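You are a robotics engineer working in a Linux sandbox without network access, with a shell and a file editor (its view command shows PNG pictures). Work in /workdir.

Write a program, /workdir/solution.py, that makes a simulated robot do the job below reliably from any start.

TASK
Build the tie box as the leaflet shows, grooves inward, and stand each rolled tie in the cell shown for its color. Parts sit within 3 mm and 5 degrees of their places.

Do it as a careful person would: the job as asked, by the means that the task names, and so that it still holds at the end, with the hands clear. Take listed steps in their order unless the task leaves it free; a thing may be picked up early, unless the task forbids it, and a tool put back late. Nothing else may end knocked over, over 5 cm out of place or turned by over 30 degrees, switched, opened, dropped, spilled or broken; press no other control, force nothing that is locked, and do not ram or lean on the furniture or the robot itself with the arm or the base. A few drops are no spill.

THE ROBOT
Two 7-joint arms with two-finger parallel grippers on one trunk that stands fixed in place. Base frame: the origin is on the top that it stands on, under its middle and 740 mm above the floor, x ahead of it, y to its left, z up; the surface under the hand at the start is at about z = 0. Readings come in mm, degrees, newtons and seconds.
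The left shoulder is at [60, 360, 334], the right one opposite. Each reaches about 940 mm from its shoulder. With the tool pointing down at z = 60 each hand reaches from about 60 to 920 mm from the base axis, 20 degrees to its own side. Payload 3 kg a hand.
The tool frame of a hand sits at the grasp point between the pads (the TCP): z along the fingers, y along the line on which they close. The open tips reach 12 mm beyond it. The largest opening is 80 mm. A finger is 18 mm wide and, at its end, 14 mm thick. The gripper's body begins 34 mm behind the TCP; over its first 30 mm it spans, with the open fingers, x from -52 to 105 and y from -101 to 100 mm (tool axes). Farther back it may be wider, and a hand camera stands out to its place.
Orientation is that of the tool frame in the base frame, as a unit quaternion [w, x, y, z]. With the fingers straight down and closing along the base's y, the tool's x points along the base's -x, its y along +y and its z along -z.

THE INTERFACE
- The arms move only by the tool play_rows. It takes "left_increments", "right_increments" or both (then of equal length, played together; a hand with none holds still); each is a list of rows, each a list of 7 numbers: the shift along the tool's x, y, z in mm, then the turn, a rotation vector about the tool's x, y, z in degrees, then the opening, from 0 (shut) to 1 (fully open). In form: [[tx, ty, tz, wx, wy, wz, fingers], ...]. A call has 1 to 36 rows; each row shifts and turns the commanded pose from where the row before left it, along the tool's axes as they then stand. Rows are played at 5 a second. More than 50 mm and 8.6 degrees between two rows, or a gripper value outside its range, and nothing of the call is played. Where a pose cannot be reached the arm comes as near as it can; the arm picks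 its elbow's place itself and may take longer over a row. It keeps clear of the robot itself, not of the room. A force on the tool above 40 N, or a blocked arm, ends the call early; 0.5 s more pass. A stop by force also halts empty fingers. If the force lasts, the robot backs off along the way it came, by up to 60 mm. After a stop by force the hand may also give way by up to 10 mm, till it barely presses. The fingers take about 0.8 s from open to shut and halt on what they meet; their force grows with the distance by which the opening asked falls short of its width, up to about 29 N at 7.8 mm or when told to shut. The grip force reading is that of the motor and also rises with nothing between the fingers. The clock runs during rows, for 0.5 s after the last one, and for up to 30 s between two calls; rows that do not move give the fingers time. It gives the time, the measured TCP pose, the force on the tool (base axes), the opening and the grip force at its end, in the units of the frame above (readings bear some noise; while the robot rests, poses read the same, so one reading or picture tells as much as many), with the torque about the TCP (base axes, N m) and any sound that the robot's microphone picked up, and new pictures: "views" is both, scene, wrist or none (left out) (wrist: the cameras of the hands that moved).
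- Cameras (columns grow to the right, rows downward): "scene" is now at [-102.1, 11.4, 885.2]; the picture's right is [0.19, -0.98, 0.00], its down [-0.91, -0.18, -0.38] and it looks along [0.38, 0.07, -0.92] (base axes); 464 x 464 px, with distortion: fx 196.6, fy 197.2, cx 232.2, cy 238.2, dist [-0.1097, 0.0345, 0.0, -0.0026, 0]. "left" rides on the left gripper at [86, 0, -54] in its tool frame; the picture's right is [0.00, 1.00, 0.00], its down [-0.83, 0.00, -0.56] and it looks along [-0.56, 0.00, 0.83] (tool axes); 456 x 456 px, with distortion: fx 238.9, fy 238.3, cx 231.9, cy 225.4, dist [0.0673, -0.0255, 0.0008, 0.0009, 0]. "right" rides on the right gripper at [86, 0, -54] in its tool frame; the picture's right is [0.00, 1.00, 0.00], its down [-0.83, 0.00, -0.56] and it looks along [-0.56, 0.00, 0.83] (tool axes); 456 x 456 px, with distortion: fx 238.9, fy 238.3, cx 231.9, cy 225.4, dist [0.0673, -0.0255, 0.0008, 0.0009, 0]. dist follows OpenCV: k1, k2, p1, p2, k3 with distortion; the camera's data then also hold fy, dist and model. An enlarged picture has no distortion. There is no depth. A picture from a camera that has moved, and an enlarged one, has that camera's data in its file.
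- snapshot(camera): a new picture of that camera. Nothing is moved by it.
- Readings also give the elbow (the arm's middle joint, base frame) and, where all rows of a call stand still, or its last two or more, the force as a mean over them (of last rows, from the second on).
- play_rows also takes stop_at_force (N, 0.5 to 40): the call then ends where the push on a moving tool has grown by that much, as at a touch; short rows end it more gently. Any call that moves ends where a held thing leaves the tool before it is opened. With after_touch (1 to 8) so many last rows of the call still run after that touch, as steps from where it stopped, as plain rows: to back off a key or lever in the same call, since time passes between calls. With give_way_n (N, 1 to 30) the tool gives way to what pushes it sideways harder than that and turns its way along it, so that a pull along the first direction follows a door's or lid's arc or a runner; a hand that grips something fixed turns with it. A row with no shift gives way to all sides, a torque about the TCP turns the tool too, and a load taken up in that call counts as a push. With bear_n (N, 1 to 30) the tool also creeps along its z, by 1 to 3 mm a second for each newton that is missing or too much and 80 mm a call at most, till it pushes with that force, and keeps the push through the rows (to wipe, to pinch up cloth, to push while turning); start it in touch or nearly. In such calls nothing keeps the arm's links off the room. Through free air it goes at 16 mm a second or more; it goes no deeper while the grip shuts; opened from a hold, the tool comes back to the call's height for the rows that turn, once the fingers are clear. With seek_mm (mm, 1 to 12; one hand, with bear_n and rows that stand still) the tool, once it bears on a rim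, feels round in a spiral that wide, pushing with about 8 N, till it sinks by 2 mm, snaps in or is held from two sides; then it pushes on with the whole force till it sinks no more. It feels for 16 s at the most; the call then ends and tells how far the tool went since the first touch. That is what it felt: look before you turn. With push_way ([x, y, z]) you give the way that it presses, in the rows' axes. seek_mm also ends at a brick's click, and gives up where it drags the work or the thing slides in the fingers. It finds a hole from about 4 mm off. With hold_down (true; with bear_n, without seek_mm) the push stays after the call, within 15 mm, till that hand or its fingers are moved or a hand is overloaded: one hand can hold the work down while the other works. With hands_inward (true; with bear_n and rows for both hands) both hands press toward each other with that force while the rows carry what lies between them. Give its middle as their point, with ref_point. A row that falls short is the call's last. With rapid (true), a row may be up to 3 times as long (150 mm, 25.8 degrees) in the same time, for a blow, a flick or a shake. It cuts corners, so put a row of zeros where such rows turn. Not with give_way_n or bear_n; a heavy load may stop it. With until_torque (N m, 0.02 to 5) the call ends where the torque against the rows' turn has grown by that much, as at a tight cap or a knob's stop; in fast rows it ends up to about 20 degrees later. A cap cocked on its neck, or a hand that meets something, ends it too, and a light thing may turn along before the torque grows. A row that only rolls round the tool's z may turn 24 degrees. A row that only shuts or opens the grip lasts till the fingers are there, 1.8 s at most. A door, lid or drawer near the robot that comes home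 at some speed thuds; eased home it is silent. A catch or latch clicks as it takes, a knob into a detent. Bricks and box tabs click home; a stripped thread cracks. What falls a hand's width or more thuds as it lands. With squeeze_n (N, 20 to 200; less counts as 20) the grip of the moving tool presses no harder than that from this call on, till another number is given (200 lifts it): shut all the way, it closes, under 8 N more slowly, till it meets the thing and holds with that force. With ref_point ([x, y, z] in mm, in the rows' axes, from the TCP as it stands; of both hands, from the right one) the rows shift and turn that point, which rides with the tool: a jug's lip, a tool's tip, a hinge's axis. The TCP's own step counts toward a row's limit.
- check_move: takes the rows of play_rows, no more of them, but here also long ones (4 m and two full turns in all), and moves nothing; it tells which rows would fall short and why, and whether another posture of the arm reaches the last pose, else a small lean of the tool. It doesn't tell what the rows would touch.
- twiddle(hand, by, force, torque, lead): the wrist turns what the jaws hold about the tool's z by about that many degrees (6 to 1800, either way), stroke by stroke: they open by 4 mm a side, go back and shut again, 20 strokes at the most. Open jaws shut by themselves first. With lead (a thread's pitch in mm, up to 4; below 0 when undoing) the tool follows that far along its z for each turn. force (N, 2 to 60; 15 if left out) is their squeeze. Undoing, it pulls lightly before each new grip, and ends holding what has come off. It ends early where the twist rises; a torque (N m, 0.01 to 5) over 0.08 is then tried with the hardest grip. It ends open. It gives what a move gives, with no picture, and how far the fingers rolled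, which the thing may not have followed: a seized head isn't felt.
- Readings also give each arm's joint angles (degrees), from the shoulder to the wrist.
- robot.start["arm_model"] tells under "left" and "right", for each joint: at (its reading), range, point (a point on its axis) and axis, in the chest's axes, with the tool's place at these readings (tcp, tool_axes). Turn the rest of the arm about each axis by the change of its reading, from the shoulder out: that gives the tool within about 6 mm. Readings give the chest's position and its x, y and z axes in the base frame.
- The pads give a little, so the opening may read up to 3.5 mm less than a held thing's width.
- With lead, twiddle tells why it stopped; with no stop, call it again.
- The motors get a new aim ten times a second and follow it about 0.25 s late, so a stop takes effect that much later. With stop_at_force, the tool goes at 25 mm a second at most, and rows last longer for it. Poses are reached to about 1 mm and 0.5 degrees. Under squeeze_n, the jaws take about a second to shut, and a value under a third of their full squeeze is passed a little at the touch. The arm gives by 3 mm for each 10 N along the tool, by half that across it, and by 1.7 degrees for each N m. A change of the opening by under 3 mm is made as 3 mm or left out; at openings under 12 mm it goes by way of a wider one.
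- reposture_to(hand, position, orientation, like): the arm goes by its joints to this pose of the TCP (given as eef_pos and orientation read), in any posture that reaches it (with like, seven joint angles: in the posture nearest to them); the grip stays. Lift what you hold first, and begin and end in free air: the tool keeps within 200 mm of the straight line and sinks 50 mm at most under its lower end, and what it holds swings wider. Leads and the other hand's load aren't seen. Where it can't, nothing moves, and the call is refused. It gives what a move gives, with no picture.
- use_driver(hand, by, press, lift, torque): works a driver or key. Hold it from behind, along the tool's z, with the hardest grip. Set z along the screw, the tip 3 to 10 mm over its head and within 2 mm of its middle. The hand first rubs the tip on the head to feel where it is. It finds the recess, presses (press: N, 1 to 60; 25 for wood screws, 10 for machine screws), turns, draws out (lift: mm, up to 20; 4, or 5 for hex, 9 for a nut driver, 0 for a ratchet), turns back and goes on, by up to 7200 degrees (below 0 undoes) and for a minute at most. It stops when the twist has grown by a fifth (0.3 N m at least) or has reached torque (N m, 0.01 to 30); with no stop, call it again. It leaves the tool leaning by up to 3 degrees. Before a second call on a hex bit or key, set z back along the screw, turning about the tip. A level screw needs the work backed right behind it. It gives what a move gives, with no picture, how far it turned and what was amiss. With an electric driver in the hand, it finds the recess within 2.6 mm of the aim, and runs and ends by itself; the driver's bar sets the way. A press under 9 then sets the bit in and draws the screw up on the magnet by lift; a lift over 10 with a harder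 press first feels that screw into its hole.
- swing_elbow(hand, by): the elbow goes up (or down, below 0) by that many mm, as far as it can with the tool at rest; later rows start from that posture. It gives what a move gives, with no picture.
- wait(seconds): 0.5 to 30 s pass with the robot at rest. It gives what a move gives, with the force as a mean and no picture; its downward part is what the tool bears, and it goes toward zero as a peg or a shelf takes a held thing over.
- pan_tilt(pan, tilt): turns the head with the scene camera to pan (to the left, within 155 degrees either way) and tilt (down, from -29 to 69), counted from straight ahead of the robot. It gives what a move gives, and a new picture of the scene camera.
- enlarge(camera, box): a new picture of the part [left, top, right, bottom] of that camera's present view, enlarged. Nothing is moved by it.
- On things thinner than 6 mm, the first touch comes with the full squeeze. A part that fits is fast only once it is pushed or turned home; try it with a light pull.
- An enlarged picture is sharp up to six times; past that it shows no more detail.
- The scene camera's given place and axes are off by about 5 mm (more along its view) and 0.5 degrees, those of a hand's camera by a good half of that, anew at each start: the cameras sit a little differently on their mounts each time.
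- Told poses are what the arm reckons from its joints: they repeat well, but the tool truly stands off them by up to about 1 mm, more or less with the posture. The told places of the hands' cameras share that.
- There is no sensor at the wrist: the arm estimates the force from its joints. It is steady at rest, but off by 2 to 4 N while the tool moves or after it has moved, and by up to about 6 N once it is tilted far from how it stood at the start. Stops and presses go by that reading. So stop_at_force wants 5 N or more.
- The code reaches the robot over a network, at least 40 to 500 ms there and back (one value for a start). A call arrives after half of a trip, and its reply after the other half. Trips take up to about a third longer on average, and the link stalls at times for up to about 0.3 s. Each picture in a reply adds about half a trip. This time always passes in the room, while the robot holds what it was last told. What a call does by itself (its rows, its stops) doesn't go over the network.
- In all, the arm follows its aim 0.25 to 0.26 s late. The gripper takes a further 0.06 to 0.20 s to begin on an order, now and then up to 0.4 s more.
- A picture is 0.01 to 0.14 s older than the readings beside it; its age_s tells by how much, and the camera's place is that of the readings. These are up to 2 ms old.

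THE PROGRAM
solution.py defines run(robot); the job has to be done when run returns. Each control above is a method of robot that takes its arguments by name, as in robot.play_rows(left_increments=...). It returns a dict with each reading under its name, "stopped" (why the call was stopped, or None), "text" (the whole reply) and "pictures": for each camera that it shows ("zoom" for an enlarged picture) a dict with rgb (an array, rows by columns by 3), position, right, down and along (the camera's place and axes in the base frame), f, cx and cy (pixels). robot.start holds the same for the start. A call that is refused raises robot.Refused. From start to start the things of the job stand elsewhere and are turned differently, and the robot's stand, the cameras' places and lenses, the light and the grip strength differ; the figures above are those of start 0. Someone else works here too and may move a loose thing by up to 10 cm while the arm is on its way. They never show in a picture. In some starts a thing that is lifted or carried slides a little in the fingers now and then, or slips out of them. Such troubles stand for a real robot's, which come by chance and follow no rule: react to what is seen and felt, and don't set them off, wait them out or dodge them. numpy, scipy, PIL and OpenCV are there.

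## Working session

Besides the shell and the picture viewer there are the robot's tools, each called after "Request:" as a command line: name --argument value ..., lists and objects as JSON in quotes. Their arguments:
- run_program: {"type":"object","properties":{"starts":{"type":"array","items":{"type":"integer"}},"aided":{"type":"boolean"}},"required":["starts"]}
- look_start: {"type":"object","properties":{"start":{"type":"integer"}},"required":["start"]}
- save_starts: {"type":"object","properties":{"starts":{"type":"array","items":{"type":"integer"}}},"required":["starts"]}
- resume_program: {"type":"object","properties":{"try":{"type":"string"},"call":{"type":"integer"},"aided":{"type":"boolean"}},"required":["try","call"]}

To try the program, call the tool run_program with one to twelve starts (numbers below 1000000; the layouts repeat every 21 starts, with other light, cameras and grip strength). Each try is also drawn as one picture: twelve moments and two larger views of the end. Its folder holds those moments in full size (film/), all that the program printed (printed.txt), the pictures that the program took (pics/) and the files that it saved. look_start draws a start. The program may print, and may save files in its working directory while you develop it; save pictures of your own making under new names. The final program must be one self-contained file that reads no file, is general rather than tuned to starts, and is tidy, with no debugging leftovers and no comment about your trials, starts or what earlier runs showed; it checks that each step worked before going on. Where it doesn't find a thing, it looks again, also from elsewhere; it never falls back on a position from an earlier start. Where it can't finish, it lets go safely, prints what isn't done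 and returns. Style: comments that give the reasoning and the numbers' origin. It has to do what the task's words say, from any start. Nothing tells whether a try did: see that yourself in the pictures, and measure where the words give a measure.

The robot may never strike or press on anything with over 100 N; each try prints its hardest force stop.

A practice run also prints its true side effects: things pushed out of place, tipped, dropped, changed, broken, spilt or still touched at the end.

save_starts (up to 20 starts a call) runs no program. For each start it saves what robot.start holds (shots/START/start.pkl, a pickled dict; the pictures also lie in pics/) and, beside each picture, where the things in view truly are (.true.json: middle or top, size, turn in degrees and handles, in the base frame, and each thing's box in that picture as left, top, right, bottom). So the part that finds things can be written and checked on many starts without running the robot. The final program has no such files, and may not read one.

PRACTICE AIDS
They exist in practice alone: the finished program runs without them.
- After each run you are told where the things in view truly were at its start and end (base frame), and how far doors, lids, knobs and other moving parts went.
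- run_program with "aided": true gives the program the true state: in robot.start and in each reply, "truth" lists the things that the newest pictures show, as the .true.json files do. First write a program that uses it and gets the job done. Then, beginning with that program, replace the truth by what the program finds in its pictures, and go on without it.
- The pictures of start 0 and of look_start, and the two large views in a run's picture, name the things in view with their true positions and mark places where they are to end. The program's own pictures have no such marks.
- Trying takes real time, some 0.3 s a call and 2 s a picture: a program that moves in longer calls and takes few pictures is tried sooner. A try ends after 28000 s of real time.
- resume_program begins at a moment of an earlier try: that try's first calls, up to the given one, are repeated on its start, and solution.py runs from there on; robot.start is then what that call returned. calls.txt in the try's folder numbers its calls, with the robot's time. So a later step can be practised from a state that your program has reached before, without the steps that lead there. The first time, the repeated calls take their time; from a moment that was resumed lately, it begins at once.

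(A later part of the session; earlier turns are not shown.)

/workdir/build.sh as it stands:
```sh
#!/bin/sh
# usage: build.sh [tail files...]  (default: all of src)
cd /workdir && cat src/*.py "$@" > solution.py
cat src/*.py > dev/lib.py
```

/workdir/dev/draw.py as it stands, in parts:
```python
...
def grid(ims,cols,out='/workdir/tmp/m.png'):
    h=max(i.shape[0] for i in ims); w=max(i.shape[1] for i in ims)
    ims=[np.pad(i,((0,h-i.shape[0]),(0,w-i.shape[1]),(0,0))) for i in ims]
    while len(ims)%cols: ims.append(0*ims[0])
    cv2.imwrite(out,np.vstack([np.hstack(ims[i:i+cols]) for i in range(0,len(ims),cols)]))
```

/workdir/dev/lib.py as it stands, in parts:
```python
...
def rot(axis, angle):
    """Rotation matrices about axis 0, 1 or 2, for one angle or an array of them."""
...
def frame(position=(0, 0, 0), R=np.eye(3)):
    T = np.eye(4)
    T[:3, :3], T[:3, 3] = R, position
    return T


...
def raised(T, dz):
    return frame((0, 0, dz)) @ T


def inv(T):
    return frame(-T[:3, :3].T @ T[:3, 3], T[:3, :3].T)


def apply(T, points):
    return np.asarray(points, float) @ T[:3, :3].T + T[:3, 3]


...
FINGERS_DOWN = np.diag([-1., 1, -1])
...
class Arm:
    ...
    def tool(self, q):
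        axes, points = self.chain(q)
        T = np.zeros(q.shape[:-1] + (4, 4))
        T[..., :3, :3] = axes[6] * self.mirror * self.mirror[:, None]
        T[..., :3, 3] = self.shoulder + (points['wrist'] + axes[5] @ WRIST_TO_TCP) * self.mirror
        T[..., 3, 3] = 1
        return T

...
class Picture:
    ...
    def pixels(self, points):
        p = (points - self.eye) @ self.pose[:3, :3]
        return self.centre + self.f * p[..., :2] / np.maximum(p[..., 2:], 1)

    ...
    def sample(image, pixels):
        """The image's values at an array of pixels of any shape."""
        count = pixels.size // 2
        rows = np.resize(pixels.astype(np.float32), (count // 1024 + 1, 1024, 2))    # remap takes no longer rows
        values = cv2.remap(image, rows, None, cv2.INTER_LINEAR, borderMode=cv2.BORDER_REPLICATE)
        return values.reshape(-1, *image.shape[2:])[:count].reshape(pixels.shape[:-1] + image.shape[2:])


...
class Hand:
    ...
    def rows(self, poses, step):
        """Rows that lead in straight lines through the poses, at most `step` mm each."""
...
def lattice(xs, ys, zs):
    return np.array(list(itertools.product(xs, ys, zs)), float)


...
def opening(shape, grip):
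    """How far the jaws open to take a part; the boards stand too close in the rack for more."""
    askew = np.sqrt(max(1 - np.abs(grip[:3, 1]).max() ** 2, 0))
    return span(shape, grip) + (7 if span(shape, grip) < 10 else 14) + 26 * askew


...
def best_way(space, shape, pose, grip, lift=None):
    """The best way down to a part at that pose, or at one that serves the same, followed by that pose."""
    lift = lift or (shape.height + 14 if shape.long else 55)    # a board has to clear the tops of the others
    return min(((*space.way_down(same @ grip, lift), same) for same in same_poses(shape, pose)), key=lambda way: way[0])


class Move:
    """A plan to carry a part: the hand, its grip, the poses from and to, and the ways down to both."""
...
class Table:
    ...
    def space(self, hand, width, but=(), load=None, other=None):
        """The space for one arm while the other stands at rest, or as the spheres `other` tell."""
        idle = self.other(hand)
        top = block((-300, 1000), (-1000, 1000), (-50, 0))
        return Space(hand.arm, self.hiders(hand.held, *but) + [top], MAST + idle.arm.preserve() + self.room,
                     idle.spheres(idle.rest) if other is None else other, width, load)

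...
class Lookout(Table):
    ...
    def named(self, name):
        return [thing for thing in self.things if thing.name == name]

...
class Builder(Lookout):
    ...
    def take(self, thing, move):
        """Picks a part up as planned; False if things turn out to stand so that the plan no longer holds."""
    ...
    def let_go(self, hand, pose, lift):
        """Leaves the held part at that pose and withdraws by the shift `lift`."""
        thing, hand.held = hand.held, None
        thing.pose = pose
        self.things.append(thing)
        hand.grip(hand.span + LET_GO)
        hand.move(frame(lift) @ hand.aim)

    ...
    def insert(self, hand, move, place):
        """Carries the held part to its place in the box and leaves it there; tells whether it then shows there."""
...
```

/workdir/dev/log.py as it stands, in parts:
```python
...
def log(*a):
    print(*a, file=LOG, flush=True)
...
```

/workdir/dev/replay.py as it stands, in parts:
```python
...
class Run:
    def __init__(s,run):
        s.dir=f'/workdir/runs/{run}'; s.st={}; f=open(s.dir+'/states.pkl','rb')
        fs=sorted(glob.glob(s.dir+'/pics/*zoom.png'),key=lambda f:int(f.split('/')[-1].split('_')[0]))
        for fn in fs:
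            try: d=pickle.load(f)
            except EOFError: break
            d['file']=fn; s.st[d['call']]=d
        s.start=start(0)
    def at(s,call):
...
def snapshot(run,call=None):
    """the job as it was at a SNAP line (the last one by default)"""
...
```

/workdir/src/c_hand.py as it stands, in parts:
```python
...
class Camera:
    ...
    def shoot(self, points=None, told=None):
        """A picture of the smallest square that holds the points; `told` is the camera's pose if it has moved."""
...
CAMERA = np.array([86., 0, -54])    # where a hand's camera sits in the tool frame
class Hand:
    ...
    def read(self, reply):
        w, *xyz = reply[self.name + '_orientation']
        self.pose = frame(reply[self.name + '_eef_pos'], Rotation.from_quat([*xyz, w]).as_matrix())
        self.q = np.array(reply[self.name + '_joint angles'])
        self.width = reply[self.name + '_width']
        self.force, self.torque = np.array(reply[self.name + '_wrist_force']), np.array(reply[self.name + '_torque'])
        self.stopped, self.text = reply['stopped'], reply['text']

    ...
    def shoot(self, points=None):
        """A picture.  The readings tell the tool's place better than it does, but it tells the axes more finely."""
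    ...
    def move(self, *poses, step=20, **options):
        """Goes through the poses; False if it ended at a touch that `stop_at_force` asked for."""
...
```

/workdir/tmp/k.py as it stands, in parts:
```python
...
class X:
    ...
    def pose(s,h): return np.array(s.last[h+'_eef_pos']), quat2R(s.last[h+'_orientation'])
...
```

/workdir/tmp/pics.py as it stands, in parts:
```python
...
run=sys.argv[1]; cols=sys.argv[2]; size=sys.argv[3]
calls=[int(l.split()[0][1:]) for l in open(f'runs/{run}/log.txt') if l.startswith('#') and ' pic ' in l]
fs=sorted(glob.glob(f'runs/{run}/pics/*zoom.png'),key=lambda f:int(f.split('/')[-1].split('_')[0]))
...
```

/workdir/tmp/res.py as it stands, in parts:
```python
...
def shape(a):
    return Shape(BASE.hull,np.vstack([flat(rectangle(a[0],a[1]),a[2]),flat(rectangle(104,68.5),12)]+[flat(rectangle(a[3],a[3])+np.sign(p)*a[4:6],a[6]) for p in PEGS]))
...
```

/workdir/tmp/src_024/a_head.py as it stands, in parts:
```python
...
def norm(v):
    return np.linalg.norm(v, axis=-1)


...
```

```bash
cd /workdir && sed -n 76,173p src/f_plan.py | cut -c1-170
```

```text
def span(shape, grip):
    """The part's width between the pads."""
    return 2 * np.abs(grip[:3, 1]).round() @ shape.half


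def opening(shape, grip):
    """How far the jaws open to take a part; the boards stand too close in the rack for more."""
    askew = np.sqrt(max(1 - np.abs(grip[:3, 1]).max() ** 2, 0))
    return span(shape, grip) + (7 if span(shape, grip) < 10 else 14) + 26 * askew


def load_spheres(shape, pose):
    """Spheres that hold a part at that pose."""
    radius = max(13, shape.half[1] * 1.25)
    xs = np.linspace(-1, 1, int(shape.half[0] / 10) + 1) * (shape.half[0] - 8) if shape.long else [0]
    centres = apply(pose, lattice(xs, [0], np.linspace(radius - 4, shape.height + 4 - radius, 3)))
    return np.c_[centres, np.full(len(centres), radius)]


def best_way(space, shape, pose, grip, lift=None):
    """The best way down to a part at that pose, or at one that serves the same, followed by that pose."""
    lift = lift or (shape.height + 14 if shape.long else 55)    # a board has to clear the tops of the others
    return min(((*space.way_down(same @ grip, lift), same) for same in same_poses(shape, pose)), key=lambda way: way[0])


class Move:
    """A plan to carry a part: the hand, its grip, the poses from and to, and the ways down to both."""

    def __init__(self, cost=np.inf, hand=None, grip=None, source=None, target=None, pick=None, place=None):
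        self.cost, self.hand, self.grip, self.source, self.target = cost, hand, grip, source, target
        self.pick, self.place = pick, place


class Table:
    """What stands where, and how the arms can get at it."""

    def __init__(self, hands):
        self.hands = hands
        self.things = []
        self.room = []         # the walls
        self.kept_free = []    # where nothing may be put down

    def other(self, hand):
        return self.hands[1 - self.hands.index(hand)]

    def solids(self, *but):
        return [solid for thing in self.things if thing not in but for solid in thing.solids]

    def hiders(self, *but):
        """The same with what the hands hold."""
        return self.solids(*but) + [solid.moved(hand.pose @ hand.in_hand) for hand in self.hands
                                    if hand.held and hand.held not in but for solid in hand.held.shape.hull]

    def space(self, hand, width, but=(), load=None, other=None):
        """The space for one arm while the other stands at rest, or as the spheres `other` tell."""
        idle = self.other(hand)
        top = block((-300, 1000), (-1000, 1000), (-50, 0))
        return Space(hand.arm, self.hiders(hand.held, *but) + [top], MAST + idle.arm.preserve() + self.room,
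                     idle.spheres(idle.rest) if other is None else other, width, load)

    def plan(self, thing, targets, but=()):
        """The best move of the thing to each of the targets, as if the things `but` were not there."""
        shape, moves = thing.shape, [Move() for _ in targets]
        for hand in self.hands:
            for cost, grip in grips(shape):
                if cost + 5 >= max(move.cost for move in moves):
                    break
                taking, leaving = (self.space(hand, width, [thing, *but]) for width in (opening(shape, grip), span(shape, grip) + LET_GO))
                pick = best_way(taking, shape, thing.pose, grip)
                for i, target in enumerate(targets):
                    if cost + pick[0] + 5 < moves[i].cost:
                        place = best_way(leaving, shape, target, grip, 92 if shape.round else 72 if shape.long else 55)
                        if cost + pick[0] + place[0] < moves[i].cost:
                            moves[i] = Move(cost + pick[0] + place[0], hand, grip, pick[3], place[3], pick[1:3], place[1:3])
        return moves

    def approach(self, grasps, width, but, lift=55):
        """The easiest of the tool poses `grasps`, given as (cost, pose): the hand (or None), the pose and the way down."""
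        best = np.inf, None, None, (None, None)
        for hand in self.hands:
            space = self.space(hand, width, but)
            for cost, grasp in grasps:
                if cost + 5 < best[0]:
                    more, *way = space.way_down(grasp, lift)
                    best = min(best, (cost + more, hand, grasp, way), key=lambda option: option[0])
        return best[1:]


# The leaflet's steps 2 to 6: the places in the base's frame, all with the grooves inward.
STEPS = [
    ('corner post', [upright(x * PEG[0], y * PEG[1], FLOOR, yaw) for x, y, yaw in ((-1, -1, 0), (1, -1, 90), (1, 1, 180), (-1, 1, 270))]),
    ('long wall', [upright(0, -PEG[1], FLOOR, 0), upright(0, PEG[1], FLOOR, 180)]),
    ('short wall', [upright(PEG[0], 0, FLOOR, 90), upright(-PEG[0], 0, FLOOR, 270)]),
    ('long divider', [upright(0, 0, FLOOR)]),
    ('cross divider', [upright(x * PITCH / 2, 0, FLOOR, 90) for x in (-1, 1)])]
# Steps 7 and 8: the back row of cells, then the front row.
CELLS = [upright(x * PITCH, y * PITCH / 2, FLOOR) for y in (1, -1) for x in (-1, 0, 1)]
```

```bash
cd /workdir && cp tmp/src_024/c_hand.py src/c_hand.py && cat > dev/exp_creep.py <<'E'

def creep(job):
    hand=job.hands[0]; thing=job.named('cross divider')[-1]; shape=thing.shape
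    for lean,end,deep in ((30,44,0),(30,44,3),(0,44,0),(20,44,0),(30,86,0)):
        best=None
        for side in (1,-1):
            grip=frame((side*(end-shape.half[0]),0,shape.height-9+6*np.sin(np.radians(lean))-deep),rot(2,90-90*side)@FINGERS_DOWN@rot(1,lean))
            pick=best_way(job.space(hand,opening(shape,grip),[thing]),shape,thing.pose,grip)
            if best is None or pick[0]<best.cost: best=Move(pick[0],hand,grip,pick[3],None,pick[1:3])
        log('EXP',lean,end,deep,best.cost)
        if not np.isfinite(best.cost): continue
        mv=hand.move; shots=[]
        def close(tag):
            T=hand.pose@hand.in_hand; way=np.sign(apply(inv(T),apply(hand.pose,CAMERA))[0]); x=way*(shape.half[0]-3)
            job.shoot(hand,apply(T,lattice((x-15,x+15),[0],[shape.height]))); log('EXP shot',tag,job.robot.n)
        hold=hand.hold
        def hold2(*a):
            hold(*a); close('gripped'); shots.append(hand.aim)
        hand.hold=hold2
        ok=job.take(thing,best); del hand.hold
        if not ok: log('EXP not taken'); continue
        close('lifted'); hand.read(job.robot.wait(seconds=10)); close('waited')
        top=hand.aim
        for i in range(4): hand.move(raised(top,7),top)
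        close('bobbed'); hand.read(job.robot.wait(seconds=10)); close('waited')
        hand.move(shots[0],stop_at_force=10); job.let_go(hand,thing.pose,(0,0,60))
E
python dev/mkresume.py 024_start22 195 'creep(job)' && ./build.sh dev/log.py dev/exp_creep.py dev/resume.py
```

```text
advance 7383
```

Request:
resume_program --try "024_start22" --call 195

```text
start 22: the program ran to its end; ended at 261 s after 0 calls; force stops 0; side effects: none; picture: runs/027_start22/film.png
truly, at the start (base frame, mm): tie box base middle [248.0, 124.0, 16.0], turned -113.0 degrees; corner post middle [271.0, -78.0, 30.0], turned -92.0 degrees; corner post middle [399.0, -108.0, 30.0], turned -172.0 degrees; corner post middle [94.0, -98.0, 30.0], turned 119.0 degrees; corner post middle [231.0, -146.0, 30.0], turned -16.0 degrees; long wall middle [276.0, 550.0, 33.0], turned -9.0 degrees; long wall middle [271.0, 515.0, 33.0], turned -9.0 degrees; long divider middle [265.0, 479.0, 31.0], turned -9.0 degrees; short wall middle [259.0, 444.0, 33.0], turned -9.0 degrees; short wall middle [254.0, 408.0, 33.0], turned -9.0 degrees; cross divider middle [248.0, 372.0, 31.0], turned -9.0 degrees; cross divider middle [242.0, 337.0, 31.0], turned -9.0 degrees; red silk tie middle [515.0, -304.0, 38.0], turned -62.0 degrees; blue silk tie middle [261.0, -331.0, 38.0], turned -110.0 degrees; yellow silk tie middle [415.0, -275.0, 38.0], turned 18.0 degrees; green silk tie middle [444.0, -43.0, 38.0], turned -171.0 degrees
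truly, at the end (base frame, mm): tie box base middle [283.0, 145.0, 16.0], turned -114.0 degrees; corner post middle [172.0, 75.0, 48.0], turned -24.0 degrees; corner post middle [260.0, 274.0, 48.0], turned -114.0 degrees; corner post middle [394.0, 215.0, 48.0], turned 156.0 degrees; corner post middle [306.0, 16.0, 48.0], turned 67.0 degrees; short wall middle [259.0, 444.0, 33.0], turned -9.0 degrees; short wall middle [254.0, 408.0, 33.0], turned -9.0 degrees; cross divider middle [248.0, 372.0, 31.0], turned -9.0 degrees; cross divider middle [242.0, 337.0, 31.0], turned -9.0 degrees; red silk tie middle [515.0, -304.0, 38.0], turned -62.0 degrees; blue silk tie middle [261.0, -331.0, 38.0], turned -110.0 degrees; yellow silk tie middle [415.0, -275.0, 38.0], turned 18.0 degrees; green silk tie middle [444.0, -43.0, 38.0], turned -171.0 degrees; purple silk tie middle [303.0, -223.0, 38.0], turned 21.0 degrees; white silk tie middle [39.0, -234.0, 38.0], turned -49.0 degrees; lid middle [640.0, -500.0, 190.0], turned -90.0 degrees
```

```bash
cd /workdir && cat runs/027_start22/log.txt | head; OMP_NUM_THREADS=1 python - <<'E'
import sys; sys.path.insert(0,'dev')
from replay import *
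j=snapshot('024_start22',195)
for hand in j.hands[:1]:
  for thing in j.named('cross divider')+j.named('long divider'):
    shape=thing.shape
    for lean,end in ((30,44),(0,44),(20,44),(30,86),(30,71)):
        out=[]
        for side in (1,-1):
            grip=frame((side*(end-shape.half[0]),0,shape.height-9+6*np.sin(np.radians(lean))),rot(2,90-90*side)@FINGERS_DOWN@rot(1,lean))
            out.append(best_way(j.space(hand,opening(shape,grip),[thing]),shape,thing.pose,grip)[0])
        print(thing.name,thing.pose[:2,3].round(),lean,end,np.round(out))
E
```

```text
EXP 30 44 0 inf
EXP 30 44 3 inf
EXP 0 44 0 inf
EXP 20 44 0 inf
EXP 30 86 0 inf
cross divider [242. 336.] 30 44 [inf inf]
cross divider [242. 336.] 0 44 [inf inf]
cross divider [242. 336.] 20 44 [inf inf]
cross divider [242. 336.] 30 86 [inf inf]
cross divider [242. 336.] 30 71 [inf inf]
cross divider [248. 372.] 30 44 [inf inf]
cross divider [248. 372.] 0 44 [inf inf]
cross divider [248. 372.] 20 44 [inf inf]
cross divider [248. 372.] 30 86 [inf inf]
cross divider [248. 372.] 30 71 [inf inf]
long divider [265. 479.] 30 44 [81. 81.]
long divider [265. 479.] 0 44 [79. 79.]
long divider [265. 479.] 20 44 [70. 70.]
long divider [265. 479.] 30 86 [55. 55.]
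long divider [265. 479.] 30 71 [89. 89.]
```

```bash
cd /workdir && sed -i "s/job.named('cross divider')\[-1\]/job.named('long divider')[-1]/" dev/exp_creep.py && ./build.sh dev/log.py dev/exp_creep.py dev/resume.py
```

```text
(no output)
```

Request:
resume_program --try "024_start22" --call 195

```text
start 22: the program ran to its end; ended at 489 s after 125 calls; force stops 0; side effects: none; picture: runs/028_start22/film.png
truly, at the start (base frame, mm): tie box base middle [248.0, 124.0, 16.0], turned -113.0 degrees; corner post middle [271.0, -78.0, 30.0], turned -92.0 degrees; corner post middle [399.0, -108.0, 30.0], turned -172.0 degrees; corner post middle [94.0, -98.0, 30.0], turned 119.0 degrees; corner post middle [231.0, -146.0, 30.0], turned -16.0 degrees; long wall middle [276.0, 550.0, 33.0], turned -9.0 degrees; long wall middle [271.0, 515.0, 33.0], turned -9.0 degrees; long divider middle [265.0, 479.0, 31.0], turned -9.0 degrees; short wall middle [259.0, 444.0, 33.0], turned -9.0 degrees; short wall middle [254.0, 408.0, 33.0], turned -9.0 degrees; cross divider middle [248.0, 372.0, 31.0], turned -9.0 degrees; cross divider middle [242.0, 337.0, 31.0], turned -9.0 degrees; red silk tie middle [515.0, -304.0, 38.0], turned -62.0 degrees; blue silk tie middle [261.0, -331.0, 38.0], turned -110.0 degrees; yellow silk tie middle [415.0, -275.0, 38.0], turned 18.0 degrees; green silk tie middle [444.0, -43.0, 38.0], turned -171.0 degrees
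truly, at the end (base frame, mm): tie box base middle [283.0, 145.0, 16.0], turned -114.0 degrees; corner post middle [172.0, 75.0, 48.0], turned -24.0 degrees; corner post middle [260.0, 274.0, 48.0], turned -114.0 degrees; corner post middle [394.0, 215.0, 48.0], turned 156.0 degrees; corner post middle [306.0, 16.0, 48.0], turned 67.0 degrees; long divider middle [270.0, 479.0, 31.0], turned -9.0 degrees; short wall middle [259.0, 444.0, 33.0], turned -9.0 degrees; short wall middle [254.0, 408.0, 33.0], turned -9.0 degrees; cross divider middle [248.0, 373.0, 31.0], turned -9.0 degrees; cross divider middle [242.0, 337.0, 31.0], turned -9.0 degrees; red silk tie middle [515.0, -304.0, 38.0], turned -62.0 degrees; blue silk tie middle [261.0, -331.0, 38.0], turned -110.0 degrees; yellow silk tie middle [415.0, -275.0, 38.0], turned 18.0 degrees; green silk tie middle [444.0, -43.0, 38.0], turned -171.0 degrees; purple silk tie middle [303.0, -223.0, 38.0], turned 21.0 degrees; white silk tie middle [39.0, -234.0, 38.0], turned -49.0 degrees
```

```bash
cd /workdir && cat > tmp/creep.py <<'E'
import sys; sys.path.insert(0,'dev')
from replay import *
run=sys.argv[1]; r=Run(run); rows=[]
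for l in open(f'runs/{run}/log.txt'):
    if l.startswith('EXP shot'):
        c=int(l.split()[-1]); j,h,p=r.at(c); T=h.pose@h.gripped; s=h.held.shape; way=np.sign(apply(inv(T),p.eye)[0])
        xs=way*(s.half[0]+np.arange(14,-6,-.07)); ys=np.arange(-5,5,.07)
        im=p.sample(p.rgb,p.pixels(apply(T,lattice(xs,ys,[s.height])))).reshape(len(xs),len(ys),3)
        im=np.clip(im[...,::-1]*1.3,0,255).astype(np.uint8).copy(); cv2.line(im,(0,200),(20,200),(0,0,255)); cv2.putText(im,l.split()[2],(2,12),0,.45,(0,255,255)); rows.append(im)
    elif l.startswith('EXP'): print(l.strip())
grid(rows,10)
E
OMP_NUM_THREADS=1 python tmp/creep.py 028_start22
```

```text
EXP 30 44 0 81.16612773013547
EXP 30 44 3 81.46060730869218
EXP 0 44 0 79.40266336883762
EXP 20 44 0 69.86706347793232
EXP 30 86 0 54.71886601432728
```

View /workdir/tmp/m.png

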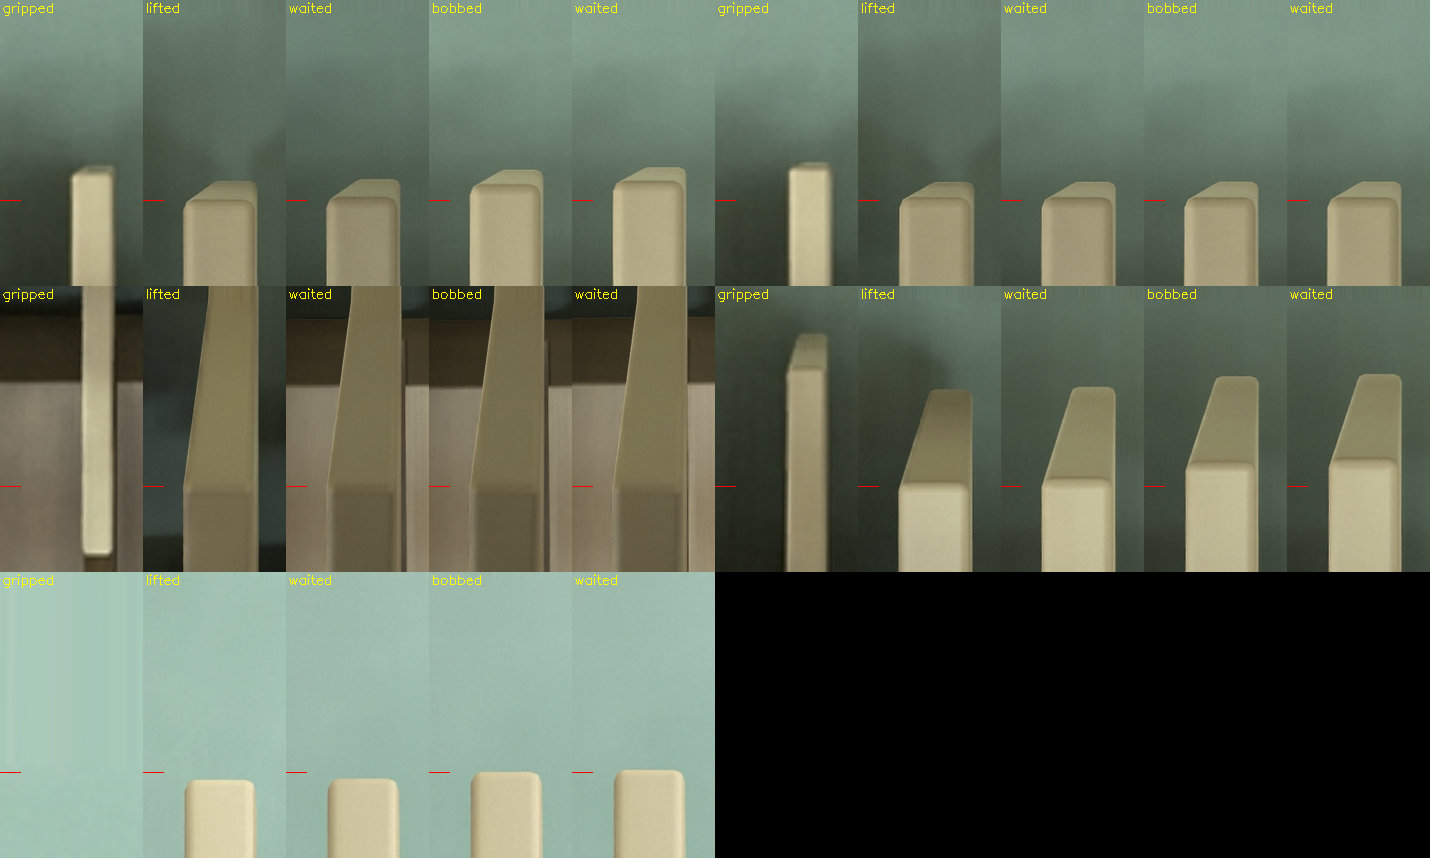

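```bash
cd /workdir
ls runs/028_start22/pics | head -4; python - <<'E'
s=open('/workdir/dev/replay.py').read()
s=s.replace("        for fn in fs:\n","        fs=[x for x in fs if not x.split('/')[-1].startswith('000_')]\n        for fn in fs:\n")
open('/workdir/dev/replay.py','w').write(s)
E
sed -n 1,60p src/a_head.py | cut -c1-150
cat > tmp/tmpl.py <<'E'
import sys; sys.path.insert(0,'dev')
from replay import *
from scipy.ndimage import gaussian_filter1d
FINE=.025
def outline(picture, shape, pose, margin=0):
    x, y, _ = shape.half
    way = np.sign(apply(inv(pose), picture.eye)[0])
    across = lattice(way * (x - np.linspace(3, 14, 12)), np.arange(-y - 1 - margin, y + 1 + margin, FINE), [shape.height]).reshape(12, -1, 3)
    along = lattice(way * (x + np.arange(-2 - margin, 1.2 + margin, FINE)), np.linspace(-y, y, 12) / 2, [shape.height]).reshape(-1, 12, 3).swapaxes(0, 1)
    out=[]
    for points in across, along:
        colours = np.log(picture.sample(picture.rgb, picture.pixels(apply(pose, points))).mean(0) + 3) if LOG else picture.sample(picture.rgb, picture.pixels(apply(pose, points))).mean(0)/100
        slope = norm(gaussian_filter1d(colours, 2, 0, 1))
        out.append(slope/(slope+K))
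    return out
def track(picture, shape, tool, held, ref):
    best=[]
    for d in np.arange(-8,8,.1):
        T=tool@frame(R=rot(1,d))@held
        a,b=(np.correlate(live, known-known.mean()*MEAN) for live,known in zip(outline(picture,shape,T,1.5),ref))
        s=(np.arange(len(b))-(len(b)-1)/2)*FINE
        b=b*np.exp(-(s/SX)**2)
        best.append((a.max()+b.max(),d,(a.argmax()-(len(a)-1)/2)*FINE,s[b.argmax()]))
    return np.array(max(best))/(sum(((k-k.mean()*MEAN)*k).sum() for k in ref),1,1,1)
def seqs():
    r=Run('028_start22'); cs=[int(l.split()[-1]) for l in open('runs/028_start22/log.txt') if l.startswith('EXP shot')]
    for i in range(0,25,5): yield [r.at(c) for c in cs[i:i+5]]
    r=Run('025_start22'); ss=[r.at(c) for c in r.st]; ss=[s for s in ss if s[1] and s[1].held and s[2].f>600]
    yield [ss[0]]+ss[2:]
S=list(seqs())
for LOG,K,MEAN,SX in ((0,.02,0,5),(0,.06,0,5),(1,.03,0,5),(0,.02,1,5),(0,.06,1,2)):
  print(LOG,K,MEAN,SX)
  for seq in S:
    j,h,p=seq[0]; g=frame((0,.15,0))@h.gripped; ref=outline(p,h.held.shape,h.pose@g)
    print('  ',*['%.2f %5.1f %5.2f |'%tuple(track(p,h.held.shape,h.pose,g,ref)[[0,1,3]]) for j,h,p in seq[1:]])
E
OMP_NUM_THREADS=1 python tmp/tmpl.py
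```

```text
227_zoom.json
227_zoom.png
233_zoom.json
233_zoom.png
"""Builds the tie box of the leaflet and stands the six ties in their cells.

All lengths are in mm and all angles in degrees.  Poses are 4 x 4 matrices in the robot's base frame.
"""
import copy
import functools
import itertools
import re

import cv2
import numpy as np
from scipy.optimize import least_squares, linear_sum_assignment
from scipy.signal import fftconvolve
from scipy.spatial.transform import Rotation


class Trouble(Exception):
    """A step did not work; the caller looks again and retries, or gives up."""


# ---------------------------------------------------------------------------------------------- poses

def rot(axis, angle):
    """Rotation matrices about axis 0, 1 or 2, for one angle or an array of them."""
    a = np.radians(angle)
    i, j = (axis + 1) % 3, (axis + 2) % 3
    R = np.zeros(np.shape(a) + (3, 3))
    R[..., axis, axis] = 1
    R[..., i, i] = R[..., j, j] = np.cos(a)
    R[..., j, i] = np.sin(a)
    R[..., i, j] = -np.sin(a)
    return R


def frame(position=(0, 0, 0), R=np.eye(3)):
    T = np.eye(4)
    T[:3, :3], T[:3, 3] = R, position
    return T


def upright(x, y, z=0, yaw=0):
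    return frame((x, y, z), rot(2, yaw))


def raised(T, dz):
    return frame((0, 0, dz)) @ T


def inv(T):
    return frame(-T[:3, :3].T @ T[:3, 3], T[:3, :3].T)


def apply(T, points):
    return np.asarray(points, float) @ T[:3, :3].T + T[:3, 3]


def motion(v):
    """The pose of a shift v[:3] and a rotation vector v[3:]."""
    return frame(v[:3], Rotation.from_rotvec(v[3:], degrees=True).as_matrix())

0 0.02 0 5
   0.58  -0.1  1.07 | 0.55   2.4  1.15 | 0.58  -5.1  1.00 | 0.58  -2.2  1.38 |
   0.50   0.4  0.35 | 0.55  -3.5 -0.30 | 0.55   4.9  1.38 | 0.55  -2.5 -0.15 |
   0.49   7.3 -0.28 | 0.64   4.7  0.60 | 0.63   4.6  0.30 | 0.64   4.6 -1.20 |
   0.52  -6.7 -0.90 | 0.52  -2.9 -0.38 | 0.52  -5.7 -0.62 | 0.52  -5.7 -0.43 |
   6.69  -0.7  0.60 | 6.44   1.2 -0.40 | 6.48   0.6  0.43 | 6.73   1.5  0.00 |
   0.92  -0.0 -0.03 | 0.91  -0.0 -0.03 | 0.94  -0.0  0.00 | 0.94  -0.1 -0.05 | 0.90  -1.1 -0.15 |
0 0.06 0 5
   0.45  -0.1  1.07 | 0.43   2.4  1.15 | 0.46  -5.1  1.00 | 0.47  -0.4  1.10 |
   0.37  -3.8 -0.35 | 0.44  -3.5 -0.30 | 0.44   4.9  1.38 | 0.43  -2.5 -0.15 |
   0.45   7.3 -0.48 | 0.59   4.7  0.60 | 0.59   4.6  0.30 | 0.56   5.5 -1.50 |
   0.42  -5.4 -1.25 | 0.44  -1.1 -0.62 | 0.44  -5.7 -0.62 | 0.43  -5.4 -0.35 |
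   10.76  -0.2  0.30 | 9.96   2.1 -0.88 | 10.15   1.8 -0.28 | 10.55   1.5  0.03 |
   0.86  -0.0 -0.05 | 0.85  -0.0 -0.05 | 0.88  -0.0  0.00 | 0.90  -0.0 -0.03 | 0.88  -1.3 -0.18 |
1 0.03 0 5
   0.50  -0.1  1.07 | 0.50   2.4  1.15 | 0.48  -2.1  1.23 | 0.48  -0.2  1.50 |
   0.44  -3.8 -0.35 | 0.47  -3.6 -0.30 | 0.47   4.9  1.38 | 0.47  -2.7 -0.18 |
   0.68   7.9 -0.20 | 0.75   7.3 -0.70 | 0.74   7.3  0.03 | 0.73   7.3 -0.03 |
   0.41  -6.7 -0.85 | 0.40  -2.5 -0.28 | 0.40  -5.7 -0.62 | 0.41  -5.6 -0.40 |
   9.36  -0.2  0.30 | 8.99   1.2 -0.40 | 9.11   1.8 -0.25 | 9.46   1.5  0.03 |
   0.91  -0.0 -0.03 | 0.93  -0.0 -0.03 | 0.96   0.1  0.03 | 0.97  -0.1 -0.05 | 0.93  -1.1 -0.15 |
0 0.02 1 5
   0.28  -1.6  0.90 | 0.27   2.4  1.15 | 0.28   5.5  1.18 | 0.28  -0.2  1.10 |
   0.19   5.7  0.33 | 0.24   6.9  0.62 | 0.24   4.9  1.38 | 0.24   4.7  1.33 |
   0.30   6.3  1.48 | 0.40   5.6 -0.70 | 0.39   4.6 -0.83 | 0.42   5.5 -1.03 |
   0.33   7.9  1.50 | 0.32   7.9  1.10 | 0.36   7.9 -0.75 | 0.36   7.9  1.50 |
   5.49   1.5 -0.65 | 5.37   2.1 -0.88 | 5.54   2.5 -0.62 | 5.77   2.1 -0.30 |
   0.89  -0.0 -0.03 | 0.89   0.1 -0.03 | 0.92  -0.0  0.00 | 0.93   0.1 -0.03 | 0.90  -1.1 -0.15 |
0 0.06 1 2
   0.25  -0.1  1.07 | 0.24   2.4  1.15 | 0.26   2.0  1.18 | 0.26   3.6  1.25 |
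   0.17  -0.7  0.15 | 0.23  -3.3 -0.28 | 0.23  -4.0 -0.38 | 0.23  -4.3 -0.40 |
   0.33   6.3  0.83 | 0.44   1.3  1.50 | 0.44   4.6 -0.83 | 0.42   5.5 -1.03 |
   0.26   7.9  1.50 | 0.26  -1.1 -0.90 | 0.32   7.9  0.53 | 0.33   7.9  1.50 |
   11.02   0.4 -0.05 | 9.62   1.0 -0.30 | 10.34   1.8 -0.28 | 10.96   2.1 -0.30 |
   0.84  -0.0 -0.05 | 0.83   0.1 -0.03 | 0.85  -0.0  0.00 | 0.87  -0.0 -0.03 | 0.86  -1.2 -0.15 |
```

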